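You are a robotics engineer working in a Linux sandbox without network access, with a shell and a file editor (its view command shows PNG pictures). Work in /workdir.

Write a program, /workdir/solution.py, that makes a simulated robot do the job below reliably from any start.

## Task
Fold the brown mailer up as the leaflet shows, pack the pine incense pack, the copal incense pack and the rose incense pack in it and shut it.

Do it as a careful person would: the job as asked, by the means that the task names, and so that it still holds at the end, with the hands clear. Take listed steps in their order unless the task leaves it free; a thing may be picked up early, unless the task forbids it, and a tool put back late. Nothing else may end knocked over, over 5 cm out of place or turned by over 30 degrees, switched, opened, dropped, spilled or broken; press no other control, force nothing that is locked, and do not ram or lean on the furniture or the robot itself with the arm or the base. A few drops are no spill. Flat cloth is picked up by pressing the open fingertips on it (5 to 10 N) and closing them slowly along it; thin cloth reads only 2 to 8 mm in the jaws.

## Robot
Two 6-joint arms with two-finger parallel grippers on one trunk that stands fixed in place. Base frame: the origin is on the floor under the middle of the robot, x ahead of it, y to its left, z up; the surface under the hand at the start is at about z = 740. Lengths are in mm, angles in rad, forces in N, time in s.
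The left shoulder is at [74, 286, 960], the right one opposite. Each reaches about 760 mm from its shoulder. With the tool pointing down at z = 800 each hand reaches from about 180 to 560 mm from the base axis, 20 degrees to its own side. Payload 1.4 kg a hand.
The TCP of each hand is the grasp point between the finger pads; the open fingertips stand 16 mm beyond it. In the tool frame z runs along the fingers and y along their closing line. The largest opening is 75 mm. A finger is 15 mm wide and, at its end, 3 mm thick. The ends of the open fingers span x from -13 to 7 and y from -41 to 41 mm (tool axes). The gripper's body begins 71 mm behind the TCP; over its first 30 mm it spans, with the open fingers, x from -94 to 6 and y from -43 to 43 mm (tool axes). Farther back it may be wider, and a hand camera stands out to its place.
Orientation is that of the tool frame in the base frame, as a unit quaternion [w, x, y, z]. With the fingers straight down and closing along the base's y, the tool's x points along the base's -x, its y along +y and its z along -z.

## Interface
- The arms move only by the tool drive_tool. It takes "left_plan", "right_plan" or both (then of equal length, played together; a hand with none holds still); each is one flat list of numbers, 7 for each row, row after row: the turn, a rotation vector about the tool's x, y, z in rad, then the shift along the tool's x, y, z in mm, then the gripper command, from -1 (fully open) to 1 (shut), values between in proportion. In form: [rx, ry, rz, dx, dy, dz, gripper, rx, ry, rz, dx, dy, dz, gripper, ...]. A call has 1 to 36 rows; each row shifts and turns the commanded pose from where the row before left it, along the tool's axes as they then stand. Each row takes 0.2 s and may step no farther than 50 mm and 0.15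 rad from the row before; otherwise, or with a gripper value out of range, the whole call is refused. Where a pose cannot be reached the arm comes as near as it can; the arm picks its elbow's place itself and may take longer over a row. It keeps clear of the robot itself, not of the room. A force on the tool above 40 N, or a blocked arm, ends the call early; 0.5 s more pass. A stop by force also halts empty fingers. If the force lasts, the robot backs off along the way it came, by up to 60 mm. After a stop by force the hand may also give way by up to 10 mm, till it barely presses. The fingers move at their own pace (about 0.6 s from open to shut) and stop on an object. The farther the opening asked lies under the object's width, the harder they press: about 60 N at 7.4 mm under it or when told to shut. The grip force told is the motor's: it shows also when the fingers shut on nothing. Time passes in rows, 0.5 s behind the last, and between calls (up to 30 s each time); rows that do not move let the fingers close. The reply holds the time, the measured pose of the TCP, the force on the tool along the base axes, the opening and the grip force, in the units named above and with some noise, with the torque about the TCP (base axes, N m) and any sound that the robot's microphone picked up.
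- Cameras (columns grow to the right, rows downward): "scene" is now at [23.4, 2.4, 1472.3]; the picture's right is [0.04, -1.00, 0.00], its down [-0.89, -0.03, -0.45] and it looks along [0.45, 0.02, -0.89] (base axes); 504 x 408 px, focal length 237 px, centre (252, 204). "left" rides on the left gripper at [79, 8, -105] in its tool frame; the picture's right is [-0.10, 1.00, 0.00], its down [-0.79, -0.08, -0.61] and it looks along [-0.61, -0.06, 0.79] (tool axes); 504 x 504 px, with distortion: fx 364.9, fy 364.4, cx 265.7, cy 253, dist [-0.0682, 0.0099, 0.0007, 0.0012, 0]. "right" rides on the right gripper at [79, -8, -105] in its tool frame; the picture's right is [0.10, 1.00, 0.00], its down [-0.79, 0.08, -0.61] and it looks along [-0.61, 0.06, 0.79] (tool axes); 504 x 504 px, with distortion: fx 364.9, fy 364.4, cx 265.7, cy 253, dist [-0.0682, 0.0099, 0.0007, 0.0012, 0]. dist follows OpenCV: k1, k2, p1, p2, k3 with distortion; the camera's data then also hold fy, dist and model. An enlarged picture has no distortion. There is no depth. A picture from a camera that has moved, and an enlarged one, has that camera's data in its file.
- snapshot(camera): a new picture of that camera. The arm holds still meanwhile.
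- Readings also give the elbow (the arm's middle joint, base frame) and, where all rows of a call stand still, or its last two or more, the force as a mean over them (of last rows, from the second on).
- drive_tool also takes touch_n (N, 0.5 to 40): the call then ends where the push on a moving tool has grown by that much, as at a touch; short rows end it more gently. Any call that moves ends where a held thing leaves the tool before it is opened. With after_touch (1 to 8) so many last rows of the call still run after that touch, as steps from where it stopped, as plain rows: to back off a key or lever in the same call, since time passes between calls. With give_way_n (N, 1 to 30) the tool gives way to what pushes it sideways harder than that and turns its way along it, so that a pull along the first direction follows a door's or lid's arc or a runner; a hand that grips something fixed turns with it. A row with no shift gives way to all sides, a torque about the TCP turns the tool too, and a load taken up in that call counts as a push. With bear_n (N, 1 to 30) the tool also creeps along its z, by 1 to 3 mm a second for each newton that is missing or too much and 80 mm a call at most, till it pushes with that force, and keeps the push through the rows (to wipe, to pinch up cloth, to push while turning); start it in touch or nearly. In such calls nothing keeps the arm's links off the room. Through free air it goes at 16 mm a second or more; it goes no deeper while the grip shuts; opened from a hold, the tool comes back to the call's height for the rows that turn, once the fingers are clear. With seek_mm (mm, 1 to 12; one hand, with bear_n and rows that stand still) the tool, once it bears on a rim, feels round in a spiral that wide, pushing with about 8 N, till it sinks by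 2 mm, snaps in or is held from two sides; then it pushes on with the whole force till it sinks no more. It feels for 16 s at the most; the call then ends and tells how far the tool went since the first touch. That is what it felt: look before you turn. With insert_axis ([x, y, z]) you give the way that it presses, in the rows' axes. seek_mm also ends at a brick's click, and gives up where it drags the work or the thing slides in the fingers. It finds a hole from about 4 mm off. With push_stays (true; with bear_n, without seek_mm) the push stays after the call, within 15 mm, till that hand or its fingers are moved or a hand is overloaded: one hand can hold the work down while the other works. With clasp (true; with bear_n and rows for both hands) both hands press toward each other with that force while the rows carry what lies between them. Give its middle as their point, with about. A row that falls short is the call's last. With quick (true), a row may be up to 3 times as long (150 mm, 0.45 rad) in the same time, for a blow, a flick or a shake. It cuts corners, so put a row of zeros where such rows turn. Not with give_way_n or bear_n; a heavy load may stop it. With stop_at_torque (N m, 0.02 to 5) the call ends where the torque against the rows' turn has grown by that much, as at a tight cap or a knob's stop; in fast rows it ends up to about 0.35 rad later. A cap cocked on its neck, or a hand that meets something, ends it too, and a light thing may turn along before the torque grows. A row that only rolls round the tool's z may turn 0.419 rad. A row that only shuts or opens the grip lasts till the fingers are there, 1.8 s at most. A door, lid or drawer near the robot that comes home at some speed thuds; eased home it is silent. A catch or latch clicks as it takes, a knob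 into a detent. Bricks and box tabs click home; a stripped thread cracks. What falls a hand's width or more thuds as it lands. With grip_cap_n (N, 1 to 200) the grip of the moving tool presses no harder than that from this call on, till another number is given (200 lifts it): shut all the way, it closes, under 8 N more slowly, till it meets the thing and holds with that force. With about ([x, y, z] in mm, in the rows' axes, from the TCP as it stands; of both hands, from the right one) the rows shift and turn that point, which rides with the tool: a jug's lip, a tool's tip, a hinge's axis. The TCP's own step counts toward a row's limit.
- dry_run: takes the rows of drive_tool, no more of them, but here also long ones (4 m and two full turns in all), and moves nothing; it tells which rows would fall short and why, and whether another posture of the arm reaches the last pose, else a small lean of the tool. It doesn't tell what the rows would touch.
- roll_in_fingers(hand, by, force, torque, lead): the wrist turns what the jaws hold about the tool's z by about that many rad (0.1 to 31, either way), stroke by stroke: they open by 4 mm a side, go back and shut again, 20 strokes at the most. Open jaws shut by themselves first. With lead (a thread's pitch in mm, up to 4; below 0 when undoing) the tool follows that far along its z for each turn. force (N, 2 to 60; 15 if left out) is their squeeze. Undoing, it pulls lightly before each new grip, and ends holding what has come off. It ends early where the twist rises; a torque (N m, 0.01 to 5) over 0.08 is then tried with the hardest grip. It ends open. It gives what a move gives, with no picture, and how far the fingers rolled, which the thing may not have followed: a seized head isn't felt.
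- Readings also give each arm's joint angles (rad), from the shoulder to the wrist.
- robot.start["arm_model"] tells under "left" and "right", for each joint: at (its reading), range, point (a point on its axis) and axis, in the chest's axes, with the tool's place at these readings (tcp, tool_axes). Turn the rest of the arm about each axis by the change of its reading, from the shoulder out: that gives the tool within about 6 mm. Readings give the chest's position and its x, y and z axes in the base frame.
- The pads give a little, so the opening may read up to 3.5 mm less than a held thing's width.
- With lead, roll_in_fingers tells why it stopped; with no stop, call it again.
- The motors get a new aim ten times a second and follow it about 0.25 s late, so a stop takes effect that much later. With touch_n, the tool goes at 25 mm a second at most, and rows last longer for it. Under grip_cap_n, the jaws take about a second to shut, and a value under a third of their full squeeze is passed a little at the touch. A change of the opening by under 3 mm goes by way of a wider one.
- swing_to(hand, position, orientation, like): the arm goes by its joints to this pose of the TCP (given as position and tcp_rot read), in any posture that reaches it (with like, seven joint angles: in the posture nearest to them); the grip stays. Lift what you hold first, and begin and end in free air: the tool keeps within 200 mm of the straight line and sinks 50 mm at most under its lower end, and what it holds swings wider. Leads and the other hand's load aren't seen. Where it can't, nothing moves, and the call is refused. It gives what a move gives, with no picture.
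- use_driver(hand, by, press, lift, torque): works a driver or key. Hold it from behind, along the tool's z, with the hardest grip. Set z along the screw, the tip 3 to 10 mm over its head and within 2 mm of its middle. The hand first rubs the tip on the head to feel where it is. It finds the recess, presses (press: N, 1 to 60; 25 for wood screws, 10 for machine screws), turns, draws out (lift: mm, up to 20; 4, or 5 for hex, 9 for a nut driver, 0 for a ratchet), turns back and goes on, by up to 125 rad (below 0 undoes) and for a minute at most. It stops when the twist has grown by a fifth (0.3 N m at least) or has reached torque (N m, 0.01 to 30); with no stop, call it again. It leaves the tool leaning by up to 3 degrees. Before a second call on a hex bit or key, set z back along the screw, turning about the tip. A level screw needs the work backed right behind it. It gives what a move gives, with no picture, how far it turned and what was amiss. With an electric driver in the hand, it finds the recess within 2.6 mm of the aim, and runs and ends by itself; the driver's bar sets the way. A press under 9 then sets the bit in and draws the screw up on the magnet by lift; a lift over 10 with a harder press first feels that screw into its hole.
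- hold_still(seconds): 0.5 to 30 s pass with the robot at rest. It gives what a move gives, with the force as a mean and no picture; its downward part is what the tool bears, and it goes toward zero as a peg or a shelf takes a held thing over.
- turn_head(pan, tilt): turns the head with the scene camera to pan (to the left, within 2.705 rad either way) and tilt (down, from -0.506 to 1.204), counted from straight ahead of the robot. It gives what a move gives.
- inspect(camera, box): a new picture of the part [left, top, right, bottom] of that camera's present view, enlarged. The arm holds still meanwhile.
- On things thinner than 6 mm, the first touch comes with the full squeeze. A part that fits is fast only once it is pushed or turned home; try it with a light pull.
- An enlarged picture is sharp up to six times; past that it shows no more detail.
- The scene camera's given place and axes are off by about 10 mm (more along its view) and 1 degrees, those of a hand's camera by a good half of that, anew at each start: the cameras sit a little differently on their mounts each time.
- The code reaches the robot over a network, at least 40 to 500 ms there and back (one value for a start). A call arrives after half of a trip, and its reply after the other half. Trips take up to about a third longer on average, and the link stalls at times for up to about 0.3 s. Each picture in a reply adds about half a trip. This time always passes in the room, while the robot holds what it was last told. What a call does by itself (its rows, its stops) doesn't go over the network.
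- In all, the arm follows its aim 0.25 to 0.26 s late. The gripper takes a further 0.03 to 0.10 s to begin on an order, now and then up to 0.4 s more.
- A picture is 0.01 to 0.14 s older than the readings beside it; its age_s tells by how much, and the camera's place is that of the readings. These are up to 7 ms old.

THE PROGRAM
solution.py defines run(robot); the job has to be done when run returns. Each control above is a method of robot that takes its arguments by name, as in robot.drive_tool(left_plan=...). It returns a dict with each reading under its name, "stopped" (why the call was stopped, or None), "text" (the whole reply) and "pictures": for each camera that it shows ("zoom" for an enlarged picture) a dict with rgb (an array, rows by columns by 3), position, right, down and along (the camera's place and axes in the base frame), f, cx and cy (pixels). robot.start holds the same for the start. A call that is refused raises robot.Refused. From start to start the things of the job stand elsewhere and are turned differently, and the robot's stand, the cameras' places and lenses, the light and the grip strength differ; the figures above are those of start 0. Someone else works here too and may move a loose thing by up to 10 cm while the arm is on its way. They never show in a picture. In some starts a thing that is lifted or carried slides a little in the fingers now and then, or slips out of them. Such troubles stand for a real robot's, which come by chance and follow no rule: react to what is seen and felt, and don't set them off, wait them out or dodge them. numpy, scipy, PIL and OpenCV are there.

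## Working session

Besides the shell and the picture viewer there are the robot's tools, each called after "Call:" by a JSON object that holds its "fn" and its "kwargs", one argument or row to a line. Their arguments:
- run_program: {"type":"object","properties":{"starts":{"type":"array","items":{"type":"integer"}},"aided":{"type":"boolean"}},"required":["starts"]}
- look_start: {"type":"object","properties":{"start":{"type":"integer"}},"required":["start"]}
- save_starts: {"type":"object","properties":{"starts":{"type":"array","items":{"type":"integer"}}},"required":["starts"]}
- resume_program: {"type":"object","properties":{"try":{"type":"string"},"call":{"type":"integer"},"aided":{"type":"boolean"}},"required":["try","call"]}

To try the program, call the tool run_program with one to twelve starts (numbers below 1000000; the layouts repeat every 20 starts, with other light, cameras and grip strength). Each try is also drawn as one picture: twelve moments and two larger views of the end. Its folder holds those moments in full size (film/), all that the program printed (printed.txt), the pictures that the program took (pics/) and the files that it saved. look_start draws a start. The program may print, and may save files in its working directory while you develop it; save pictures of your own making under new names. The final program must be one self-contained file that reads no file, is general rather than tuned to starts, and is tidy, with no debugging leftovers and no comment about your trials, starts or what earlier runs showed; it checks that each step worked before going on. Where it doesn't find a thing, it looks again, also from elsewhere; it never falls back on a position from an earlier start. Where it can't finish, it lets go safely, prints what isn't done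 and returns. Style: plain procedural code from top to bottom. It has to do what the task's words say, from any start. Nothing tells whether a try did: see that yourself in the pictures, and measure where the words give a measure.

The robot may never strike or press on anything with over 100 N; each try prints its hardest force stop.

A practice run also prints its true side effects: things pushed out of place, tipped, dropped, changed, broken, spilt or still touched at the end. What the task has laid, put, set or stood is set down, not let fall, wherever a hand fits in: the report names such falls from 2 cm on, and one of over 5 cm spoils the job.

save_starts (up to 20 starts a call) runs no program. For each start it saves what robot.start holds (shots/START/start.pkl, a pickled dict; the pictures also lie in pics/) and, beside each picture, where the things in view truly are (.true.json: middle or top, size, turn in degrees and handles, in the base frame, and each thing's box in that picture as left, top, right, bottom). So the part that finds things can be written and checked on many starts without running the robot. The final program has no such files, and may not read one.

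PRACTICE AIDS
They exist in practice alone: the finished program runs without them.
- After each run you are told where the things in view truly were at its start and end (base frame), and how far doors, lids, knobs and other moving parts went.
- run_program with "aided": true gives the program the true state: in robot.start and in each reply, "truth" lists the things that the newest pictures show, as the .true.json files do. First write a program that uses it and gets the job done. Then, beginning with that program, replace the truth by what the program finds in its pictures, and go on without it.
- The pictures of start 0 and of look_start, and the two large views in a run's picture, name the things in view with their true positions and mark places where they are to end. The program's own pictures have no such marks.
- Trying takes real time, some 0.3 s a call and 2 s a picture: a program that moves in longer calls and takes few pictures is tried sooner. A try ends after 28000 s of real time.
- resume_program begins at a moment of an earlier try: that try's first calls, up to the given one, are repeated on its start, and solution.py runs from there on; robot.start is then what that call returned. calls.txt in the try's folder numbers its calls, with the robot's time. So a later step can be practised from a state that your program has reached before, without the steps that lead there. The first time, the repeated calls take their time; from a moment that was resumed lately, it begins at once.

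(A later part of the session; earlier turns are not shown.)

Call:
{"fn": "run_program", "kwargs": {
  "starts": [157,162,168,174,166,169,170,173,175,176,178,167],
  "aided": true
}}

```text
start 157: the program ran to its end; ended at 107 s after 65 calls; force stops 0; side effects: none; picture: runs/078_start157/film.png
truly, at the start (base frame, mm): brown mailer middle [315.0, -191.0, 741.0], turned -76.0 degrees; pine incense pack middle [414.0, 185.0, 748.0], turned -110.0 degrees; brown mailer inside top [319.0, -190.0, 743.0], turned -76.0 degrees; copal incense pack middle [526.0, -356.0, 748.0], turned -90.0 degrees; rose incense pack middle [563.0, -463.0, 748.0], turned 71.0 degrees; brown mailer left wall top middle [269.0, -9.0, 741.0], turned to -0.0 degrees (shut 90.0, open 0.0); brown mailer left outer wall middle [278.0, -46.0, 741.0], turned to -0.0 degrees (shut 90.0, open 0.0); brown mailer left inner wall middle [260.0, 28.0, 741.0], turned to -0.0 degrees (shut 90.0, open 0.0); brown mailer left back ear middle [362.0, -44.0, 741.0], turned to 0.0 degrees (shut 90.0, open 0.0); brown mailer right front ear middle [267.0, -337.0, 741.0], turned to -0.0 degrees (shut 90.0, open 0.0); brown mailer left front ear middle [204.0, -84.0, 741.0], turned to -0.0 degrees (shut 90.0, open 0.0); brown mailer front wall middle [234.0, -211.0, 741.0], turned to -0.0 degrees (shut 90.0, open 0.0); brown mailer right outer wall middle [351.0, -335.0, 741.0], turned to -0.0 degrees (shut 90.0, open 0.0); brown mailer right wall top middle [360.0, -373.0, 741.0], turned to -0.0 degrees (shut 90.0, open 0.0); brown mailer left lid wing middle [442.0, -27.0, 741.0], turned to 0.0 degrees (shut 90.0, open 0.0); brown mailer right inner wall middle [370.0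, -410.0, 741.0], turned to -0.0 degrees (shut 90.0, open 0.0)
truly, at the end (base frame, mm): brown mailer middle [315.0, -191.0, 741.0], turned -76.0 degrees; pine incense pack middle [414.0, 185.0, 748.0], turned -110.0 degrees; brown mailer inside top [319.0, -190.0, 743.0], turned -76.0 degrees; copal incense pack middle [526.0, -356.0, 748.0], turned -90.0 degrees; rose incense pack middle [563.0, -463.0, 748.0], turned 71.0 degrees; mould wall middle [315.0, -605.0, 763.0], turned -90.0 degrees; mould wall middle [346.0, -605.0, 763.0], turned -90.0 degrees; mould wall middle [377.0, -605.0, 763.0], turned -90.0 degrees; brown mailer right inner wall middle [370.0, -410.0, 741.0], turned to -0.0 degrees (shut 90.0, open 0.0); brown mailer right front ear middle [267.0, -337.0, 741.0], turned to -0.0 degrees (shut 90.0, open 0.0); brown mailer right wall top middle [360.0, -373.0, 741.0], turned to -0.0 degrees (shut 90.0, open 0.0); mould wall middle [408.0, -605.0, 763.0], turned -90.0 degrees; brown mailer right outer wall middle [351.0, -335.0, 741.0], turned to -0.0 degrees (shut 90.0, open 0.0); parts rack middle [420.0, -605.0, 749.0], turned -90.0 degrees; rammer middle [446.0, -605.0, 771.0], turned -90.0 degrees; blue t-shirt middle [489.0, 490.0, 742.0], its own corners (two of the hem, then the upper outer ends) [[229.0, 672.0, 742.0], [229.0, 308.0, 743.0], [616.0, 216.0, 743.0], [616.0, 765.0, 743.0]], the middle of its top edge [713.0, 490.0, 742.0], 100% lying open
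truly, parts that move: brown mailer left wall top turns from 90 (shut) to 0 (open) degrees: -0 at the start, -0 to -0 on the way, -0 at the end; brown mailer left outer wall turns from 90 (shut) to 0 (open) degrees: -0 at the start, -0 to -0 on the way, -0 at the end; brown mailer left inner wall turns from 90 (shut) to 0 (open) degrees: -0 at the start, -0 to -0 on the way, -0 at the end; brown mailer left back ear turns from 90 (shut) to 0 (open) degrees: 0 at the start, 0 to 0 on the way, 0 at the end; brown mailer right front ear turns from 90 (shut) to 0 (open) degrees: -0 at the start, -0 to -0 on the way, -0 at the end; brown mailer left front ear turns from 90 (shut) to 0 (open) degrees: -0 at the start, -0 to -0 on the way, -0 at the end; brown mailer front wall turns from 90 (shut) to 0 (open) degrees: -0 at the start, -0 to -0 on the way, -0 at the end; brown mailer right outer wall turns from 90 (shut) to 0 (open) degrees: -0 at the start, -0 to -0 on the way, -0 at the end
Stopped: not all three packs are seen
Not done: folding the walls, squaring the tray, packing the incense, folding the wings and the tuck flap, shutting the lid

start 162: the program ran to its end; ended at 496 s after 282 calls; force stops 0; side effects: order mailer front is still touched; picture: runs/078_start162/film.png
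truly, at the start (base frame, mm): brown mailer middle [278.0, -76.0, 741.0], turned -118.0 degrees; pine incense pack middle [237.0, 232.0, 748.0], turned -112.0 degrees; brown mailer inside top [282.0, -78.0, 743.0], turned -118.0 degrees; copal incense pack middle [495.0, -312.0, 748.0], turned 92.0 degrees; rose incense pack middle [464.0, -369.0, 748.0], turned -91.0 degrees; brown mailer left front ear middle [267.0, 77.0, 741.0], turned to -0.0 degrees (shut 90.0, open 0.0); brown mailer right back ear middle [290.0, -230.0, 741.0], turned to 0.0 degrees (shut 90.0, open 0.0); brown mailer right lid wing middle [364.0, -265.0, 741.0], turned to 0.0 degrees (shut 90.0, open 0.0); brown mailer left outer wall middle [347.0, 56.0, 741.0], turned to -0.0 degrees (shut 90.0, open 0.0); brown mailer front wall middle [205.0, -38.0, 741.0], turned to -0.0 degrees (shut 90.0, open 0.0); brown mailer left wall top middle [365.0, 90.0, 741.0], turned to -0.0 degrees (shut 90.0, open 0.0); brown mailer right outer wall middle [210.0, -208.0, 741.0], turned to -0.0 degrees (shut 90.0, open 0.0); brown mailer right wall top middle [192.0, -243.0, 741.0], turned to -0.0 degrees (shut 90.0, open 0.0); brown mailer back wall middle [352.0, -115.0, 741.0], turned to -0.0 degrees (shut 90.0, open 0.0); brown mailer left inner wall middle [383.0, 124.0, 741.0], turned to -0.0 degrees (shut 90.0, open 0.0); brown mailer lid middle [424.0, -152.0, 741.0], turned to -0.0 degrees (shut 90.0, open 0.0)
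truly, at the end (base frame, mm): brown mailer middle [351.0, -362.0, 867.0], turned 179.0 degrees; pine incense pack middle [253.0, 294.0, 748.0], turned -61.0 degrees; brown mailer inside top [351.0, -365.0, 865.0], turned 179.0 degrees; copal incense pack middle [495.0, -312.0, 748.0], turned 92.0 degrees; rose incense pack middle [464.0, -369.0, 748.0], turned -91.0 degrees; brown mailer front wall middle [349.0, -356.0, 931.0], turned to 79.5 degrees (shut 90.0, open 0.0); brown mailer right front ear middle [239.0, -369.0, 912.0], turned to 89.3 degrees (shut 90.0, open 0.0); brown mailer right outer wall middle [237.0, -388.0, 885.0], turned to 89.5 degrees (shut 90.0, open 0.0); brown mailer back wall middle [352.0, -426.0, 826.0], turned to 46.2 degrees (shut 90.0, open 0.0); brown mailer left front ear middle [459.0, -373.0, 921.0], turned to 89.3 degrees (shut 90.0, open 0.0); brown mailer left inner wall middle [456.0, -393.0, 894.0], turned to 98.0 degrees (shut 90.0, open 0.0); brown mailer right back ear middle [241.0, -424.0, 842.0], turned to 89.1 degrees (shut 90.0, open 0.0); brown mailer left outer wall middle [464.0, -392.0, 893.0], turned to 89.5 degrees (shut 90.0, open 0.0); brown mailer left wall top middle [459.0, -420.0, 915.0], turned to 81.3 degrees (shut 90.0, open 0.0); brown mailer left back ear middle [461.0, -428.0, 851.0], turned to 89.1 degrees (shut 90.0, open 0.0); brown mailer lid middle [351.0, -506.0, 816.0], turned to -0.5 degrees (shut 90.0, open 0.0)
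truly, parts that move: brown mailer left front ear turns from 90 (shut) to 0 (open) degrees: -0 at the start, -0.9 to 113.7 on the way, 89.3 at the end; brown mailer right back ear turns from 90 (shut) to 0 (open) degrees: 0 at the start, 0 to 117.7 on the way, 89.1 at the end; brown mailer right lid wing turns from 90 (shut) to 0 (open) degrees: 0 at the start, 0 to 0 on the way, 0 at the end; brown mailer left outer wall turns from 90 (shut) to 0 (open) degrees: -0 at the start, -0.2 to 91.3 on the way, 89.5 at the end; brown mailer front wall turns from 90 (shut) to 0 (open) degrees: -0 at the start, -0 to 110.1 on the way, 79.5 at the end; brown mailer left wall top turns from 90 (shut) to 0 (open) degrees: -0 at the start, -2.3 to 93.7 on the way, 81.3 at the end; brown mailer right outer wall turns from 90 (shut) to 0 (open) degrees: -0 at the start, -0.2 to 90.2 on the way, 89.5 at the end; brown mailer right wall top turns from 90 (shut) to 0 (open) degrees: -0 at the start, -2 to 83.4 on the way, 79.8 at the end
Stopped: toppled
Not done: squaring the tray, packing the incense, folding the wings and the tuck flap, shutting the lid

start 168: the program ran to its end; ended at 930 s after 465 calls; force stops 0; side effects: none; picture: runs/078_start168/film.png
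truly, at the start (base frame, mm): brown mailer middle [307.0, 23.0, 741.0], turned -80.0 degrees; pine incense pack middle [469.0, 274.0, 748.0], turned -106.0 degrees; brown mailer inside top [311.0, 23.0, 743.0], turned -80.0 degrees; copal incense pack middle [509.0, -173.0, 748.0], turned -78.0 degrees; rose incense pack middle [535.0, -290.0, 748.0], turned 65.0 degrees; brown mailer right outer wall middle [333.0, -124.0, 741.0], turned to -0.0 degrees (shut 90.0, open 0.0); brown mailer right wall top middle [340.0, -162.0, 741.0], turned to -0.0 degrees (shut 90.0, open 0.0); brown mailer left outer wall middle [280.0, 169.0, 741.0], turned to -0.0 degrees (shut 90.0, open 0.0); brown mailer right front ear middle [250.0, -120.0, 741.0], turned to -0.0 degrees (shut 90.0, open 0.0); brown mailer left back ear middle [364.0, 166.0, 741.0], turned to 0.0 degrees (shut 90.0, open 0.0); brown mailer right inner wall middle [347.0, -199.0, 741.0], turned to -0.0 degrees (shut 90.0, open 0.0); brown mailer left wall top middle [273.0, 208.0, 741.0], turned to -0.0 degrees (shut 90.0, open 0.0); brown mailer right back ear middle [410.0, -92.0, 741.0], turned to 0.0 degrees (shut 90.0, open 0.0); brown mailer left front ear middle [203.0, 137.0, 741.0], turned to -0.0 degrees (shut 90.0, open 0.0); brown mailer back wall middle [388.0, 37.0, 741.0], turned to -0.0 degrees (shut 90.0, open 0.0); brown mailer left inner wall middle [267.0, 245.0, 741.0], turned to -0.0 degrees (shut 90.0, open 0.0)
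truly, at the end (base frame, mm): brown mailer middle [329.0, 7.0, 741.0], turned -93.0 degrees; pine incense pack middle [340.0, 3.0, 751.0], turned 177.0 degrees; brown mailer inside top [333.0, 7.0, 743.0], turned -93.0 degrees; copal incense pack middle [334.0, 3.0, 767.0], turned -2.0 degrees; rose incense pack middle [332.0, 2.0, 783.0], turned 178.0 degrees; mould wall middle [315.0, -455.0, 763.0], turned -90.0 degrees; mould wall middle [346.0, -455.0, 763.0], turned -90.0 degrees; mould wall middle [377.0, -455.0, 763.0], turned -90.0 degrees; mould wall middle [408.0, -455.0, 763.0], turned -90.0 degrees; rammer middle [446.0, -455.0, 771.0], turned -90.0 degrees; parts rack middle [420.0, -455.0, 749.0], turned -90.0 degrees; rammer middle [486.0, -455.0, 771.0], turned -90.0 degrees; brown mailer left lid wing middle [351.0, 106.0, 854.0], turned to 94.3 degrees (shut 90.0, open 0.0); brown mailer left wall top middle [334.0, 117.0, 813.0], turned to 80.2 degrees (shut 90.0, open 0.0); brown mailer right lid wing middle [342.0, -93.0, 854.0], turned to 94.4 degrees (shut 90.0, open 0.0); brown mailer right wall top middle [324.0, -103.0, 813.0], turned to 77.9 degrees (shut 90.0, open 0.0)
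truly, parts that move: brown mailer right outer wall turns from 90 (shut) to 0 (open) degrees: -0 at the start, -0.1 to 90.1 on the way, 89.7 at the end; brown mailer right wall top turns from 90 (shut) to 0 (open) degrees: -0 at the start, -2.3 to 83.9 on the way, 77.9 at the end; brown mailer left outer wall turns from 90 (shut) to 0 (open) degrees: -0 at the start, -0.1 to 90.1 on the way, 89.7 at the end; brown mailer right front ear turns from 90 (shut) to 0 (open) degrees: -0 at the start, -0 to 108.9 on the way, 89.4 at the end; brown mailer left back ear turns from 90 (shut) to 0 (open) degrees: 0 at the start, -0.1 to 121.4 on the way, 89.4 at the end; brown mailer right inner wall turns from 90 (shut) to 0 (open) degrees: -0 at the start, -0 to 149.7 on the way, 101.4 at the end; brown mailer left wall top turns from 90 (shut) to 0 (open) degrees: -0 at the start, -1.8 to 90.4 on the way, 80.2 at the end; brown mailer right back ear turns from 90 (shut) to 0 (open) degrees: 0 at the start, -0.5 to 111.4 on the way, 89.4 at the end
Stopped: the tuck flap didn't go in behind the front wall
Not done: shutting the lid

start 174: the program ran to its end; ended at 855 s after 490 calls; force stops 1, the hardest at 40 N; side effects: none; picture: runs/078_start174/film.png
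truly, at the start (base frame, mm): brown mailer middle [305.0, 37.0, 741.0], turned -86.0 degrees; pine incense pack middle [347.0, 356.0, 748.0], turned -111.0 degrees; brown mailer inside top [309.0, 37.0, 743.0], turned -86.0 degrees; copal incense pack middle [481.0, -186.0, 748.0], turned -91.0 degrees; rose incense pack middle [399.0, -271.0, 748.0], turned -93.0 degrees; brown mailer left back ear middle [377.0, 173.0, 741.0], turned to 0.0 degrees (shut 90.0, open 0.0); brown mailer left outer wall middle [295.0, 186.0, 741.0], turned to -0.0 degrees (shut 90.0, open 0.0); brown mailer left wall top middle [292.0, 224.0, 741.0], turned to -0.0 degrees (shut 90.0, open 0.0); brown mailer left inner wall middle [289.0, 262.0, 741.0], turned to -0.0 degrees (shut 90.0, open 0.0); brown mailer right outer wall middle [316.0, -112.0, 741.0], turned to -0.0 degrees (shut 90.0, open 0.0); brown mailer right wall top middle [319.0, -150.0, 741.0], turned to -0.0 degrees (shut 90.0, open 0.0); brown mailer left lid wing middle [459.0, 176.0, 741.0], turned to 0.0 degrees (shut 90.0, open 0.0); brown mailer right inner wall middle [322.0, -188.0, 741.0], turned to -0.0 degrees (shut 90.0, open 0.0); brown mailer left front ear middle [215.0, 161.0, 741.0], turned to -0.0 degrees (shut 90.0, open 0.0); brown mailer right front ear middle [234.0, -99.0, 741.0], turned to -0.0 degrees (shut 90.0, open 0.0); brown mailer back wall middle [388.0, 43.0, 741.0], turned to -0.0 degrees (shut 90.0, open 0.0)
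truly, at the end (base frame, mm): brown mailer middle [547.0, -72.0, 741.0], turned -93.0 degrees; pine incense pack middle [576.0, -90.0, 767.0], turned 177.0 degrees; brown mailer inside top [551.0, -72.0, 743.0], turned -93.0 degrees; copal incense pack middle [575.0, -76.0, 751.0], turned -3.0 degrees; rose incense pack middle [455.0, -63.0, 748.0], turned 3.0 degrees; brown mailer front wall middle [494.0, -69.0, 776.0], turned to 79.7 degrees (shut 90.0, open 0.0); brown mailer left front ear middle [520.0, 40.0, 779.0], turned to 89.3 degrees (shut 90.0, open 0.0); brown mailer left wall top middle [553.0, 38.0, 813.0], turned to 79.7 degrees (shut 90.0, open 0.0); brown mailer left inner wall middle [553.0, 35.0, 779.0], turned to 99.6 degrees (shut 90.0, open 0.0); brown mailer left outer wall middle [553.0, 42.0, 777.0], turned to 89.6 degrees (shut 90.0, open 0.0); brown mailer left back ear middle [583.0, 37.0, 777.0], turned to 89.4 degrees (shut 90.0, open 0.0); brown mailer lid middle [604.0, -75.0, 858.0], turned to 1.3 degrees (shut 90.0, open 0.0); mould wall middle [327.0, -455.0, 763.0], turned -90.0 degrees; mould wall middle [296.0, -455.0, 763.0], turned -90.0 degrees; mould wall middle [358.0, -455.0, 763.0], turned -90.0 degrees; brown mailer left lid wing middle [610.0, 53.0, 857.0], turned to 1.4 degrees (shut 90.0, open 0.0)
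truly, parts that move: brown mailer left back ear turns from 90 (shut) to 0 (open) degrees: 0 at the start, -0.3 to 120.7 on the way, 89.4 at the end; brown mailer left outer wall turns from 90 (shut) to 0 (open) degrees: -0 at the start, -0.2 to 90.1 on the way, 89.6 at the end; brown mailer left wall top turns from 90 (shut) to 0 (open) degrees: -0 at the start, -3.2 to 89.7 on the way, 79.7 at the end; brown mailer left inner wall turns from 90 (shut) to 0 (open) degrees: -0 at the start, -0.1 to 144 on the way, 99.6 at the end; brown mailer right outer wall turns from 90 (shut) to 0 (open) degrees: -0 at the start, -0.2 to 90.1 on the way, 89.6 at the end; brown mailer right wall top turns from 90 (shut) to 0 (open) degrees: -0 at the start, -2.2 to 89.2 on the way, 79.9 at the end; brown mailer left lid wing turns from 90 (shut) to 0 (open) degrees: 0 at the start, 0 to 5.2 on the way, 1.4 at the end; brown mailer right inner wall turns from 90 (shut) to 0 (open) degrees: -0 at the start, -0 to 147.6 on the way, 99.5 at the end
Stopped: too many stops
Not done: folding the wings and the tuck flap, shutting the lid

start 166: the program ran to its end; ended at 1066 s after 605 calls; force stops 0; side effects: none; picture: runs/078_start166/film.png
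truly, at the start (base frame, mm): brown mailer middle [357.0, 61.0, 741.0], turned -95.0 degrees; pine incense pack middle [392.0, 395.0, 748.0], turned -60.0 degrees; brown mailer inside top [361.0, 61.0, 743.0], turned -95.0 degrees; copal incense pack middle [500.0, -152.0, 748.0], turned -90.0 degrees; rose incense pack middle [519.0, -214.0, 748.0], turned -89.0 degrees; mould wall middle [346.0, -405.0, 763.0], turned -90.0 degrees; mould wall middle [377.0, -405.0, 763.0], turned -90.0 degrees; mould wall middle [315.0, -405.0, 763.0], turned -90.0 degrees; mould wall middle [408.0, -405.0, 763.0], turned -90.0 degrees; rammer middle [446.0, -405.0, 771.0], turned -90.0 degrees; parts rack middle [420.0, -405.0, 749.0], turned -90.0 degrees; rammer middle [486.0, -405.0, 771.0], turned -90.0 degrees; brown mailer left front ear middle [287.0, 198.0, 741.0], turned to -0.0 degrees (shut 90.0, open 0.0); rammer middle [526.0, -405.0, 771.0], turned -90.0 degrees; brown mailer front wall middle [274.0, 68.0, 741.0], turned to -0.0 degrees (shut 90.0, open 0.0); brown mailer left outer wall middle [370.0, 209.0, 741.0], turned to -0.0 degrees (shut 90.0, open 0.0)
truly, at the end (base frame, mm): brown mailer middle [388.0, -82.0, 741.0], turned -105.0 degrees; pine incense pack middle [391.0, -66.0, 751.0], turned 164.0 degrees; brown mailer inside top [392.0, -84.0, 743.0], turned -105.0 degrees; copal incense pack middle [395.0, -66.0, 767.0], turned -16.0 degrees; rose incense pack middle [400.0, -72.0, 783.0], turned -17.0 degrees; mould wall middle [317.0, -445.0, 763.0], turned -86.0 degrees; mould wall middle [349.0, -445.0, 763.0], turned -86.0 degrees; mould wall middle [380.0, -442.0, 763.0], turned -86.0 degrees; mould wall middle [409.0, -417.0, 763.0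], turned -86.0 degrees; rammer middle [447.0, -414.0, 771.0], turned -87.0 degrees; parts rack middle [421.0, -417.0, 749.0], turned -86.0 degrees; brown mailer right lid wing middle [398.0, -190.0, 858.0], turned to 91.3 degrees (shut 90.0, open 0.0); brown mailer right wall top middle [359.0, -189.0, 813.0], turned to 74.5 degrees (shut 90.0, open 0.0); rammer middle [487.0, -412.0, 771.0], turned -86.0 degrees; brown mailer right outer wall middle [358.0, -192.0, 777.0], turned to 89.7 degrees (shut 90.0, open 0.0); brown mailer right back ear middle [391.0, -197.0, 779.0], turned to 89.3 degrees (shut 90.0, open 0.0)
truly, parts that move: brown mailer left front ear turns from 90 (shut) to 0 (open) degrees: -0 at the start, -0 to 107.5 on the way, 89.3 at the end; brown mailer front wall turns from 90 (shut) to 0 (open) degrees: -0 at the start, -0 to 108.6 on the way, 78.7 at the end; brown mailer left outer wall turns from 90 (shut) to 0 (open) degrees: -0 at the start, -0.2 to 90.3 on the way, 89.5 at the end; brown mailer left inner wall turns from 90 (shut) to 0 (open) degrees: -0 at the start, -0 to 147.9 on the way, 95.6 at the end; brown mailer left wall top turns from 90 (shut) to 0 (open) degrees: -0 at the start, -3.3 to 91.2 on the way, 81.9 at the end; brown mailer back wall turns from 90 (shut) to 0 (open) degrees: -0 at the start, -0.4 to 106.7 on the way, 79.2 at the end; brown mailer left back ear turns from 90 (shut) to 0 (open) degrees: 0 at the start, 0 to 110.3 on the way, 89.3 at the end; brown mailer right front ear turns from 90 (shut) to 0 (open) degrees: -0 at the start, -0 to 112.8 on the way, 89.3 at the end
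Stopped: the mailer isn't seen in the shape that it should have
Not done: shutting the lid

start 169: the program ran to its end; ended at 1030 s after 521 calls; force stops 2, the hardest at 40 N; side effects: none; picture: runs/078_start169/film.png
truly, at the start (base frame, mm): brown mailer middle [303.0, -95.0, 741.0], turned -90.0 degrees; pine incense pack middle [250.0, 259.0, 748.0], turned -83.0 degrees; brown mailer inside top [307.0, -95.0, 743.0], turned -90.0 degrees; copal incense pack middle [486.0, -298.0, 748.0], turned -96.0 degrees; rose incense pack middle [450.0, -368.0, 748.0], turned -91.0 degrees; brown mailer left outer wall middle [304.0, 54.0, 741.0], turned to -0.0 degrees (shut 90.0, open 0.0); brown mailer left front ear middle [222.0, 37.0, 741.0], turned to -0.0 degrees (shut 90.0, open 0.0); brown mailer left wall top middle [304.0, 93.0, 741.0], turned to -0.0 degrees (shut 90.0, open 0.0); brown mailer left inner wall middle [304.0, 131.0, 741.0], turned to -0.0 degrees (shut 90.0, open 0.0); brown mailer left back ear middle [385.0, 35.0, 741.0], turned to 0.0 degrees (shut 90.0, open 0.0); brown mailer right wall top middle [301.0, -283.0, 741.0], turned to -0.0 degrees (shut 90.0, open 0.0); brown mailer right outer wall middle [302.0, -244.0, 741.0], turned to -0.0 degrees (shut 90.0, open 0.0); brown mailer right inner wall middle [301.0, -320.0, 741.0], turned to -0.0 degrees (shut 90.0, open 0.0); brown mailer front wall middle [220.0, -94.0, 741.0], turned to -0.0 degrees (shut 90.0, open 0.0); brown mailer right front ear middle [220.0, -225.0, 741.0], turned to -0.0 degrees (shut 90.0, open 0.0); brown mailer right back ear middle [383.0, -226.0, 741.0], turned to 0.0 degrees (shut 90.0, open 0.0)
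truly, at the end (base frame, mm): brown mailer middle [378.0, -3.0, 741.0], turned -95.0 degrees; pine incense pack middle [384.0, 4.0, 751.0], turned 171.0 degrees; brown mailer inside top [382.0, -3.0, 743.0], turned -95.0 degrees; mould wall middle [327.0, -555.0, 763.0], turned -90.0 degrees; brown mailer right wall top middle [369.0, -112.0, 813.0], turned to 87.7 degrees (shut 90.0, open 0.0); mould wall middle [358.0, -555.0, 763.0], turned -90.0 degrees; mould wall middle [296.0, -555.0, 763.0], turned -90.0 degrees; brown mailer left wall top middle [387.0, 107.0, 813.0], turned to 89.1 degrees (shut 90.0, open 0.0); mould wall middle [265.0, -555.0, 763.0], turned -90.0 degrees; rammer middle [396.0, -555.0, 771.0], turned -90.0 degrees; brown mailer right outer wall middle [369.0, -116.0, 777.0], turned to 89.6 degrees (shut 90.0, open 0.0); parts rack middle [370.0, -555.0, 749.0], turned -90.0 degrees; brown mailer right front ear middle [339.0, -110.0, 777.0], turned to 89.4 degrees (shut 90.0, open 0.0); brown mailer right inner wall middle [369.0, -109.0, 778.0], turned to 91.7 degrees (shut 90.0, open 0.0); brown mailer left outer wall middle [387.0, 111.0, 777.0], turned to 89.6 degrees (shut 90.0, open 0.0); rammer middle [436.0, -555.0, 771.0], turned -90.0 degrees
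truly, parts that move: brown mailer left outer wall turns from 90 (shut) to 0 (open) degrees: -0 at the start, -0.2 to 90.3 on the way, 89.6 at the end; brown mailer left front ear turns from 90 (shut) to 0 (open) degrees: -0 at the start, -0.5 to 117.3 on the way, 89.4 at the end; brown mailer left wall top turns from 90 (shut) to 0 (open) degrees: -0 at the start, -2.1 to 90.7 on the way, 89.1 at the end; brown mailer left inner wall turns from 90 (shut) to 0 (open) degrees: -0 at the start, -0 to 140.2 on the way, 90.3 at the end; brown mailer left back ear turns from 90 (shut) to 0 (open) degrees: 0 at the start, -0.4 to 118.5 on the way, 89.4 at the end; brown mailer right wall top turns from 90 (shut) to 0 (open) degrees: -0 at the start, -2.3 to 88.6 on the way, 87.7 at the end; brown mailer right outer wall turns from 90 (shut) to 0 (open) degrees: -0 at the start, -0.2 to 90.2 on the way, 89.6 at the end; brown mailer right inner wall turns from 90 (shut) to 0 (open) degrees: -0 at the start, -0 to 142.5 on the way, 91.7 at the end
The mailer is folded, packed and shut.

start 170: the program ran to its end; ended at 1053 s after 512 calls; force stops 1, the hardest at 40 N; side effects: none; picture: runs/078_start170/film.png
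truly, at the start (base frame, mm): brown mailer middle [315.0, -61.0, 741.0], turned -88.0 degrees; pine incense pack middle [275.0, 279.0, 748.0], turned -88.0 degrees; brown mailer inside top [319.0, -61.0, 743.0], turned -88.0 degrees; copal incense pack middle [514.0, -308.0, 748.0], turned -92.0 degrees; rose incense pack middle [418.0, -365.0, 748.0], turned -91.0 degrees; brown mailer right wall top middle [321.0, -249.0, 741.0], turned to -0.0 degrees (shut 90.0, open 0.0); brown mailer right inner wall middle [323.0, -287.0, 741.0], turned to -0.0 degrees (shut 90.0, open 0.0); brown mailer right outer wall middle [320.0, -210.0, 741.0], turned to -0.0 degrees (shut 90.0, open 0.0); brown mailer left front ear middle [229.0, 66.0, 741.0], turned to -0.0 degrees (shut 90.0, open 0.0); brown mailer left outer wall middle [309.0, 87.0, 741.0], turned to -0.0 degrees (shut 90.0, open 0.0); brown mailer front wall middle [232.0, -64.0, 741.0], turned to -0.0 degrees (shut 90.0, open 0.0); brown mailer right back ear middle [401.0, -189.0, 741.0], turned to 0.0 degrees (shut 90.0, open 0.0); brown mailer left wall top middle [308.0, 126.0, 741.0], turned to -0.0 degrees (shut 90.0, open 0.0); brown mailer left back ear middle [391.0, 72.0, 741.0], turned to 0.0 degrees (shut 90.0, open 0.0); brown mailer right front ear middle [238.0, -195.0, 741.0], turned to -0.0 degrees (shut 90.0, open 0.0); brown mailer back wall middle [398.0, -59.0, 741.0], turned to -0.0 degrees (shut 90.0, open 0.0)
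truly, at the end (base frame, mm): brown mailer middle [380.0, 1.0, 741.0], turned -94.0 degrees; pine incense pack middle [387.0, 4.0, 751.0], turned 177.0 degrees; brown mailer right wall top middle [372.0, -108.0, 813.0], turned to 87.9 degrees (shut 90.0, open 0.0); mould wall middle [327.0, -555.0, 763.0], turned -90.0 degrees; mould wall middle [358.0, -555.0, 763.0], turned -90.0 degrees; brown mailer left wall top middle [388.0, 111.0, 813.0], turned to 88.8 degrees (shut 90.0, open 0.0); mould wall middle [296.0, -555.0, 763.0], turned -90.0 degrees; rammer middle [396.0, -555.0, 771.0], turned -90.0 degrees; mould wall middle [265.0, -555.0, 763.0], turned -90.0 degrees; brown mailer right outer wall middle [372.0, -112.0, 777.0], turned to 89.6 degrees (shut 90.0, open 0.0); parts rack middle [370.0, -555.0, 749.0], turned -90.0 degrees; brown mailer left outer wall middle [388.0, 115.0, 777.0], turned to 89.6 degrees (shut 90.0, open 0.0); brown mailer right front ear middle [343.0, -106.0, 777.0], turned to 89.4 degrees (shut 90.0, open 0.0); rammer middle [436.0, -555.0, 771.0], turned -90.0 degrees; brown mailer right inner wall middle [373.0, -105.0, 778.0], turned to 91.5 degrees (shut 90.0, open 0.0); brown mailer left inner wall middle [388.0, 108.0, 778.0], turned to 90.6 degrees (shut 90.0, open 0.0)
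truly, parts that move: brown mailer right wall top turns from 90 (shut) to 0 (open) degrees: -0 at the start, -3 to 92 on the way, 87.9 at the end; brown mailer right inner wall turns from 90 (shut) to 0 (open) degrees: -0 at the start, -0 to 144.6 on the way, 91.5 at the end; brown mailer right outer wall turns from 90 (shut) to 0 (open) degrees: -0 at the start, -0.1 to 90.2 on the way, 89.6 at the end; brown mailer left front ear turns from 90 (shut) to 0 (open) degrees: -0 at the start, -0 to 113.2 on the way, 89.4 at the end; brown mailer left outer wall turns from 90 (shut) to 0 (open) degrees: -0 at the start, -0.2 to 90.1 on the way, 89.6 at the end; brown mailer front wall turns from 90 (shut) to 0 (open) degrees: -0 at the start, -0 to 110.1 on the way, 85 at the end; brown mailer right back ear turns from 90 (shut) to 0 (open) degrees: 0 at the start, 0 to 116.7 on the way, 89.4 at the end; brown mailer left wall top turns from 90 (shut) to 0 (open) degrees: -0 at the start, -2.6 to 92.5 on the way, 88.8 at the end
The mailer is folded, packed and shut.

start 173: the program ran to its end; ended at 1051 s after 504 calls; force stops 1, the hardest at 40 N; side effects: none; picture: runs/078_start173/film.png
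truly, at the start (base frame, mm): brown mailer middle [332.0, -113.0, 741.0], turned -110.0 degrees; pine incense pack middle [321.0, 211.0, 748.0], turned -79.0 degrees; brown mailer inside top [336.0, -114.0, 743.0], turned -110.0 degrees; copal incense pack middle [483.0, -364.0, 748.0], turned -94.0 degrees; rose incense pack middle [507.0, -431.0, 748.0], turned 93.0 degrees; brown mailer left front ear middle [302.0, 38.0, 741.0], turned to -0.0 degrees (shut 90.0, open 0.0); brown mailer front wall middle [255.0, -84.0, 741.0], turned to -0.0 degrees (shut 90.0, open 0.0); brown mailer left outer wall middle [384.0, 27.0, 741.0], turned to -0.0 degrees (shut 90.0, open 0.0); brown mailer right inner wall middle [254.0, -325.0, 741.0], turned to -0.0 degrees (shut 90.0, open 0.0); brown mailer right wall top middle [267.0, -289.0, 741.0], turned to -0.0 degrees (shut 90.0, open 0.0); brown mailer left wall top middle [398.0, 63.0, 741.0], turned to -0.0 degrees (shut 90.0, open 0.0); brown mailer right outer wall middle [280.0, -253.0, 741.0], turned to -0.0 degrees (shut 90.0, open 0.0); brown mailer right back ear middle [363.0, -264.0, 741.0], turned to 0.0 degrees (shut 90.0, open 0.0); brown mailer left inner wall middle [411.0, 99.0, 741.0], turned to -0.0 degrees (shut 90.0, open 0.0); brown mailer left back ear middle [454.0, -19.0, 741.0], turned to 0.0 degrees (shut 90.0, open 0.0); brown mailer back wall middle [410.0, -142.0, 741.0], turned to -0.0 degrees (shut 90.0, open 0.0)
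truly, at the end (base frame, mm): brown mailer middle [388.0, 0.0, 741.0], turned -95.0 degrees; pine incense pack middle [393.0, -8.0, 751.0], turned 177.0 degrees; brown mailer inside top [392.0, 0.0, 743.0], turned -95.0 degrees; brown mailer right wall top middle [379.0, -110.0, 813.0], turned to 88.5 degrees (shut 90.0, open 0.0); brown mailer left wall top middle [397.0, 110.0, 813.0], turned to 85.6 degrees (shut 90.0, open 0.0); blue t-shirt middle [489.0, 490.0, 742.0], its own corners (two of the hem, then the upper outer ends) [[229.0, 672.0, 742.0], [229.0, 308.0, 743.0], [616.0, 215.0, 743.0], [616.0, 765.0, 743.0]], the middle of its top edge [713.0, 490.0, 742.0], 100% lying open; brown mailer right outer wall middle [379.0, -113.0, 777.0], turned to 89.6 degrees (shut 90.0, open 0.0); brown mailer right front ear middle [350.0, -107.0, 777.0], turned to 89.4 degrees (shut 90.0, open 0.0); brown mailer right inner wall middle [379.0, -106.0, 778.0], turned to 90.9 degrees (shut 90.0, open 0.0); brown mailer left outer wall middle [398.0, 113.0, 777.0], turned to 89.6 degrees (shut 90.0, open 0.0); brown mailer right lid wing middle [383.0, -100.0, 785.0], turned to 94.6 degrees (shut 90.0, open 0.0); brown mailer left inner wall middle [397.0, 106.0, 778.0], turned to 93.8 degrees (shut 90.0, open 0.0); brown mailer left lid wing middle [399.0, 99.0, 785.0], turned to 94.7 degrees (shut 90.0, open 0.0); mould wall middle [315.0, -605.0, 763.0], turned -90.0 degrees; mould wall middle [346.0, -605.0, 763.0], turned -90.0 degrees; mould wall middle [377.0, -605.0, 763.0], turned -90.0 degrees
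truly, parts that move: brown mailer left front ear turns from 90 (shut) to 0 (open) degrees: -0 at the start, -0 to 111.5 on the way, 89.4 at the end; brown mailer front wall turns from 90 (shut) to 0 (open) degrees: -0 at the start, -0 to 110.1 on the way, 85.7 at the end; brown mailer left outer wall turns from 90 (shut) to 0 (open) degrees: -0 at the start, -0.1 to 90.2 on the way, 89.6 at the end; brown mailer right inner wall turns from 90 (shut) to 0 (open) degrees: -0 at the start, -0 to 146.6 on the way, 90.9 at the end; brown mailer right wall top turns from 90 (shut) to 0 (open) degrees: -0 at the start, -3.2 to 91.9 on the way, 88.5 at the end; brown mailer left wall top turns from 90 (shut) to 0 (open) degrees: -0 at the start, -1.8 to 90.4 on the way, 85.6 at the end; brown mailer right outer wall turns from 90 (shut) to 0 (open) degrees: -0 at the start, -0.2 to 90.1 on the way, 89.6 at the end; brown mailer right back ear turns from 90 (shut) to 0 (open) degrees: 0 at the start, 0 to 115.6 on the way, 89.4 at the end
The mailer is folded, packed and shut.

start 175: the program ran to its end; ended at 953 s after 529 calls; force stops 1, the hardest at 40 N; side effects: none; picture: runs/078_start175/film.png
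truly, at the start (base frame, mm): brown mailer middle [265.0, -24.0, 741.0], turned -95.0 degrees; pine incense pack middle [282.0, 323.0, 748.0], turned -89.0 degrees; brown mailer inside top [269.0, -24.0, 743.0], turned -95.0 degrees; copal incense pack middle [509.0, -244.0, 748.0], turned -74.0 degrees; rose incense pack middle [450.0, -318.0, 748.0], turned -91.0 degrees; brown mailer left outer wall middle [278.0, 125.0, 741.0], turned to -0.0 degrees (shut 90.0, open 0.0); brown mailer left front ear middle [195.0, 114.0, 741.0], turned to -0.0 degrees (shut 90.0, open 0.0); brown mailer left back ear middle [357.0, 100.0, 741.0], turned to 0.0 degrees (shut 90.0, open 0.0); brown mailer front wall middle [183.0, -17.0, 741.0], turned to -0.0 degrees (shut 90.0, open 0.0); mould wall middle [265.0, -505.0, 763.0], turned -90.0 degrees; brown mailer left wall top middle [281.0, 164.0, 741.0], turned to -0.0 degrees (shut 90.0, open 0.0); brown mailer back wall middle [348.0, -30.0, 741.0], turned to -0.0 degrees (shut 90.0, open 0.0); mould wall middle [296.0, -505.0, 763.0], turned -90.0 degrees; mould wall middle [327.0, -505.0, 763.0], turned -90.0 degrees; brown mailer left inner wall middle [284.0, 201.0, 741.0], turned to -0.0 degrees (shut 90.0, open 0.0); mould wall middle [358.0, -505.0, 763.0], turned -90.0 degrees
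truly, at the end (base frame, mm): brown mailer middle [333.0, -287.0, 741.0], turned -96.0 degrees; pine incense pack middle [338.0, -286.0, 751.0], turned 177.0 degrees; copal incense pack middle [333.0, -278.0, 767.0], turned -4.0 degrees; rose incense pack middle [335.0, -279.0, 783.0], turned -3.0 degrees; brown mailer left front ear middle [311.0, -174.0, 778.0], turned to 89.4 degrees (shut 90.0, open 0.0); brown mailer left wall top middle [344.0, -178.0, 814.0], turned to 73.2 degrees (shut 90.0, open 0.0); brown mailer left inner wall middle [343.0, -181.0, 780.0], turned to 106.0 degrees (shut 90.0, open 0.0); brown mailer left outer wall middle [344.0, -174.0, 777.0], turned to 89.7 degrees (shut 90.0, open 0.0); brown mailer left lid wing middle [376.0, -190.0, 855.0], turned to 92.9 degrees (shut 90.0, open 0.0); brown mailer left back ear middle [376.0, -181.0, 779.0], turned to 89.4 degrees (shut 90.0, open 0.0); brown mailer front wall middle [280.0, -282.0, 776.0], turned to 80.5 degrees (shut 90.0, open 0.0); brown mailer right lid wing middle [355.0, -391.0, 855.0], turned to 92.5 degrees (shut 90.0, open 0.0); brown mailer tuck flap middle [359.0, -290.0, 909.0], turned to 77.9 degrees (shut 90.0, open 0.0); brown mailer right wall top middle [322.0, -397.0, 813.0], turned to 78.0 degrees (shut 90.0, open 0.0); brown mailer lid middle [391.0, -293.0, 857.0], turned to 11.4 degrees (shut 90.0, open 0.0); mould wall middle [327.0, -505.0, 763.0], turned -90.0 degrees
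truly, parts that move: brown mailer left outer wall turns from 90 (shut) to 0 (open) degrees: -0 at the start, -0.2 to 90.3 on the way, 89.7 at the end; brown mailer left front ear turns from 90 (shut) to 0 (open) degrees: -0 at the start, -0 to 115 on the way, 89.4 at the end; brown mailer left back ear turns from 90 (shut) to 0 (open) degrees: 0 at the start, -0.9 to 122.8 on the way, 89.4 at the end; brown mailer front wall turns from 90 (shut) to 0 (open) degrees: -0 at the start, -0 to 107.5 on the way, 80.5 at the end; brown mailer left wall top turns from 90 (shut) to 0 (open) degrees: -0 at the start, -1.9 to 84.3 on the way, 73.2 at the end; brown mailer back wall turns from 90 (shut) to 0 (open) degrees: -0 at the start, -0.4 to 106.2 on the way, 80.1 at the end; brown mailer left inner wall turns from 90 (shut) to 0 (open) degrees: -0 at the start, -0 to 141.8 on the way, 106 at the end; brown mailer right inner wall turns from 90 (shut) to 0 (open) degrees: -0 at the start, -0 to 144.4 on the way, 101.3 at the end
Stopped: too many stops
Not done: shutting the lid

start 176: the program ran to its end; ended at 811 s after 479 calls; force stops 0; side effects: none; picture: runs/078_start176/film.png
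truly, at the start (base frame, mm): brown mailer middle [318.0, -62.0, 741.0], turned -79.0 degrees; pine incense pack middle [409.0, 241.0, 748.0], turned -53.0 degrees; brown mailer inside top [322.0, -62.0, 743.0], turned -79.0 degrees; copal incense pack middle [547.0, -207.0, 748.0], turned -81.0 degrees; rose incense pack middle [613.0, -298.0, 748.0], turned 102.0 degrees; brown mailer right outer wall middle [347.0, -209.0, 741.0], turned to -0.0 degrees (shut 90.0, open 0.0); brown mailer right wall top middle [355.0, -247.0, 741.0], turned to -0.0 degrees (shut 90.0, open 0.0); brown mailer right back ear middle [424.0, -175.0, 741.0], turned to 0.0 degrees (shut 90.0, open 0.0); brown mailer right front ear middle [264.0, -207.0, 741.0], turned to -0.0 degrees (shut 90.0, open 0.0); brown mailer right inner wall middle [362.0, -284.0, 741.0], turned to -0.0 degrees (shut 90.0, open 0.0); brown mailer left outer wall middle [289.0, 84.0, 741.0], turned to -0.0 degrees (shut 90.0, open 0.0); brown mailer left front ear middle [213.0, 50.0, 741.0], turned to -0.0 degrees (shut 90.0, open 0.0); brown mailer left wall top middle [281.0, 122.0, 741.0], turned to -0.0 degrees (shut 90.0, open 0.0); brown mailer back wall middle [400.0, -46.0, 741.0], turned to -0.0 degrees (shut 90.0, open 0.0); brown mailer front wall middle [237.0, -79.0, 741.0], turned to -0.0 degrees (shut 90.0, open 0.0); brown mailer left inner wall middle [274.0, 159.0, 741.0], turned to -0.0 degrees (shut 90.0, open 0.0)
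truly, at the end (base frame, mm): brown mailer middle [314.0, 5.0, 741.0], turned -96.0 degrees; pine incense pack middle [329.0, 4.0, 751.0], turned 176.0 degrees; brown mailer inside top [318.0, 5.0, 743.0], turned -96.0 degrees; copal incense pack middle [320.0, -4.0, 767.0], turned -5.0 degrees; rose incense pack middle [326.0, 1.0, 783.0], turned 174.0 degrees; mould wall middle [315.0, -455.0, 763.0], turned -90.0 degrees; mould wall middle [346.0, -455.0, 763.0], turned -90.0 degrees; mould wall middle [377.0, -455.0, 763.0], turned -90.0 degrees; mould wall middle [408.0, -455.0, 763.0], turned -90.0 degrees; rammer middle [446.0, -455.0, 771.0], turned -90.0 degrees; parts rack middle [420.0, -455.0, 749.0], turned -90.0 degrees; brown mailer left lid wing middle [343.0, 104.0, 854.0], turned to 92.1 degrees (shut 90.0, open 0.0); brown mailer left wall top middle [326.0, 115.0, 813.0], turned to 79.7 degrees (shut 90.0, open 0.0); rammer middle [486.0, -455.0, 771.0], turned -90.0 degrees; brown mailer left outer wall middle [326.0, 118.0, 777.0], turned to 89.7 degrees (shut 90.0, open 0.0); brown mailer right lid wing middle [321.0, -97.0, 854.0], turned to 92.5 degrees (shut 90.0, open 0.0)
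truly, parts that move: brown mailer right outer wall turns from 90 (shut) to 0 (open) degrees: -0 at the start, -0.2 to 90.2 on the way, 89.7 at the end; brown mailer right wall top turns from 90 (shut) to 0 (open) degrees: -0 at the start, -2.6 to 91.1 on the way, 79.1 at the end; brown mailer right back ear turns from 90 (shut) to 0 (open) degrees: 0 at the start, 0 to 112.8 on the way, 89.4 at the end; brown mailer right front ear turns from 90 (shut) to 0 (open) degrees: -0 at the start, -0 to 111.8 on the way, 89.4 at the end; brown mailer right inner wall turns from 90 (shut) to 0 (open) degrees: -0 at the start, -0.1 to 145.5 on the way, 100.2 at the end; brown mailer left outer wall turns from 90 (shut) to 0 (open) degrees: -0 at the start, -0.2 to 90.2 on the way, 89.7 at the end; brown mailer left front ear turns from 90 (shut) to 0 (open) degrees: -0 at the start, -1.5 to 120.1 on the way, 89.4 at the end; brown mailer left wall top turns from 90 (shut) to 0 (open) degrees: -0 at the start, -2.2 to 89.6 on the way, 79.7 at the end
Stopped: the tuck flap didn't go in behind the front wall
Not done: shutting the lid

start 178: the program ran to its end; ended at 968 s after 525 calls; force stops 0; side effects: none; picture: runs/078_start178/film.png
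truly, at the start (base frame, mm): brown mailer middle [314.0, 29.0, 741.0], turned -79.0 degrees; pine incense pack middle [361.0, 328.0, 748.0], turned -89.0 degrees; brown mailer inside top [318.0, 30.0, 743.0], turned -79.0 degrees; copal incense pack middle [570.0, -182.0, 748.0], turned -103.0 degrees; rose incense pack middle [576.0, -272.0, 748.0], turned 101.0 degrees; brown mailer left back ear middle [368.0, 174.0, 741.0], turned to 0.0 degrees (shut 90.0, open 0.0); brown mailer left outer wall middle [285.0, 175.0, 741.0], turned to -0.0 degrees (shut 90.0, open 0.0); brown mailer left wall top middle [277.0, 213.0, 741.0], turned to -0.0 degrees (shut 90.0, open 0.0); brown mailer left lid wing middle [449.0, 187.0, 741.0], turned to 0.0 degrees (shut 90.0, open 0.0); mould wall middle [315.0, -455.0, 763.0], turned -90.0 degrees; brown mailer left inner wall middle [269.0, 250.0, 741.0], turned to -0.0 degrees (shut 90.0, open 0.0); mould wall middle [346.0, -455.0, 763.0], turned -90.0 degrees; brown mailer back wall middle [396.0, 46.0, 741.0], turned to -0.0 degrees (shut 90.0, open 0.0); brown mailer left front ear middle [209.0, 141.0, 741.0], turned to -0.0 degrees (shut 90.0, open 0.0); mould wall middle [377.0, -455.0, 763.0], turned -90.0 degrees; brown mailer lid middle [476.0, 62.0, 741.0], turned to -0.0 degrees (shut 90.0, open 0.0)
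truly, at the end (base frame, mm): brown mailer middle [322.0, 8.0, 741.0], turned -94.0 degrees; pine incense pack middle [343.0, 18.0, 751.0], turned 172.0 degrees; brown mailer inside top [326.0, 7.0, 743.0], turned -94.0 degrees; copal incense pack middle [328.0, 12.0, 767.0], turned -8.0 degrees; rose incense pack middle [331.0, 5.0, 783.0], turned 177.0 degrees; mould wall middle [346.0, -455.0, 763.0], turned -90.0 degrees; mould wall middle [315.0, -455.0, 763.0], turned -90.0 degrees; mould wall middle [377.0, -455.0, 763.0], turned -90.0 degrees; mould wall middle [408.0, -455.0, 763.0], turned -90.0 degrees; rammer middle [446.0, -455.0, 771.0], turned -90.0 degrees; parts rack middle [420.0, -455.0, 749.0], turned -90.0 degrees; rammer middle [486.0, -455.0, 771.0], turned -90.0 degrees; brown mailer left lid wing middle [347.0, 107.0, 854.0], turned to 93.2 degrees (shut 90.0, open 0.0); brown mailer left wall top middle [329.0, 118.0, 813.0], turned to 79.9 degrees (shut 90.0, open 0.0); brown mailer right lid wing middle [334.0, -95.0, 854.0], turned to 91.3 degrees (shut 90.0, open 0.0); brown mailer right wall top middle [315.0, -102.0, 813.0], turned to 79.9 degrees (shut 90.0, open 0.0)
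truly, parts that move: brown mailer left back ear turns from 90 (shut) to 0 (open) degrees: 0 at the start, -0.2 to 116.8 on the way, 89.4 at the end; brown mailer left outer wall turns from 90 (shut) to 0 (open) degrees: -0 at the start, -0.2 to 90.1 on the way, 89.7 at the end; brown mailer left wall top turns from 90 (shut) to 0 (open) degrees: -0 at the start, -2.6 to 89.4 on the way, 79.9 at the end; brown mailer left lid wing turns from 90 (shut) to 0 (open) degrees: 0 at the start, 0 to 172 on the way, 93.2 at the end; brown mailer left inner wall turns from 90 (shut) to 0 (open) degrees: -0 at the start, -0 to 147.2 on the way, 99.5 at the end; brown mailer back wall turns from 90 (shut) to 0 (open) degrees: -0 at the start, -0.7 to 107.9 on the way, 89.7 at the end; brown mailer left front ear turns from 90 (shut) to 0 (open) degrees: -0 at the start, -0 to 113.1 on the way, 89.4 at the end; brown mailer lid turns from 90 (shut) to 0 (open) degrees: -0 at the start, -5.5 to 23.9 on the way, 6 at the end
Stopped: the tuck flap didn't go in behind the front wall
Not done: shutting the lid

start 167: the program ran to its end; ended at 840 s after 486 calls; force stops 1, the hardest at 40 N; side effects: none; picture: runs/078_start167/film.png
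truly, at the start (base frame, mm): brown mailer middle [365.0, 4.0, 741.0], turned -93.0 degrees; pine incense pack middle [396.0, 336.0, 748.0], turned -79.0 degrees; brown mailer inside top [369.0, 4.0, 743.0], turned -93.0 degrees; copal incense pack middle [611.0, -210.0, 748.0], turned -64.0 degrees; rose incense pack middle [531.0, -310.0, 748.0], turned 91.0 degrees; brown mailer left front ear middle [290.0, 138.0, 741.0], turned to -0.0 degrees (shut 90.0, open 0.0); brown mailer left outer wall middle [372.0, 153.0, 741.0], turned to -0.0 degrees (shut 90.0, open 0.0); brown mailer left wall top middle [374.0, 192.0, 741.0], turned to -0.0 degrees (shut 90.0, open 0.0); brown mailer front wall middle [282.0, 8.0, 741.0], turned to 0.0 degrees (shut 90.0, open 0.0); mould wall middle [315.0, -455.0, 763.0], turned -90.0 degrees; brown mailer left inner wall middle [375.0, 230.0, 741.0], turned to -0.0 degrees (shut 90.0, open 0.0); brown mailer left back ear middle [452.0, 131.0, 741.0], turned to 0.0 degrees (shut 90.0, open 0.0); mould wall middle [346.0, -455.0, 763.0], turned -90.0 degrees; brown mailer back wall middle [448.0, 0.0, 741.0], turned to -0.0 degrees (shut 90.0, open 0.0); mould wall middle [377.0, -455.0, 763.0], turned -90.0 degrees; mould wall middle [408.0, -455.0, 763.0], turned -90.0 degrees
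truly, at the end (base frame, mm): brown mailer middle [400.0, -141.0, 741.0], turned -98.0 degrees; pine incense pack middle [412.0, -135.0, 751.0], turned 170.0 degrees; brown mailer inside top [404.0, -142.0, 743.0], turned -98.0 degrees; copal incense pack middle [404.0, -138.0, 767.0], turned -10.0 degrees; rose incense pack middle [409.0, -143.0, 783.0], turned 172.0 degrees; brown mailer right lid wing middle [386.0, -242.0, 833.0], turned to 91.1 degrees (shut 90.0, open 0.0); brown mailer right wall top middle [386.0, -250.0, 813.0], turned to 80.1 degrees (shut 90.0, open 0.0); brown mailer right front ear middle [353.0, -246.0, 779.0], turned to 89.3 degrees (shut 90.0, open 0.0); brown mailer right outer wall middle [385.0, -254.0, 777.0], turned to 89.7 degrees (shut 90.0, open 0.0); brown mailer right inner wall middle [386.0, -247.0, 779.0], turned to 99.2 degrees (shut 90.0, open 0.0); mould wall middle [346.0, -455.0, 763.0], turned -90.0 degrees; mould wall middle [315.0, -455.0, 763.0], turned -90.0 degrees; mould wall middle [377.0, -455.0, 763.0], turned -90.0 degrees; mould wall middle [408.0, -455.0, 763.0], turned -90.0 degrees; brown mailer tuck flap middle [363.0, -136.0, 874.0], turned to 76.1 degrees (shut 90.0, open 0.0); rammer middle [446.0, -455.0, 771.0], turned -90.0 degrees
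truly, parts that move: brown mailer left front ear turns from 90 (shut) to 0 (open) degrees: -0 at the start, -0 to 116.6 on the way, 89.3 at the end; brown mailer left outer wall turns from 90 (shut) to 0 (open) degrees: -0 at the start, -0.2 to 90.1 on the way, 89.7 at the end; brown mailer left wall top turns from 90 (shut) to 0 (open) degrees: -0 at the start, -3.4 to 91.2 on the way, 80.3 at the end; brown mailer front wall turns from 90 (shut) to 0 (open) degrees: 0 at the start, 0 to 107.5 on the way, 79.7 at the end; brown mailer left inner wall turns from 90 (shut) to 0 (open) degrees: -0 at the start, -0 to 145.7 on the way, 99.1 at the end; brown mailer left back ear turns from 90 (shut) to 0 (open) degrees: 0 at the start, -0.1 to 120.5 on the way, 89.4 at the end; brown mailer back wall turns from 90 (shut) to 0 (open) degrees: -0 at the start, -0.4 to 105.9 on the way, 90.6 at the end; brown mailer right inner wall turns from 90 (shut) to 0 (open) degrees: -0 at the start, -0 to 147.8 on the way, 99.2 at the end
Stopped: the tuck flap didn't go in behind the front wall
Not done: shutting the lid
```

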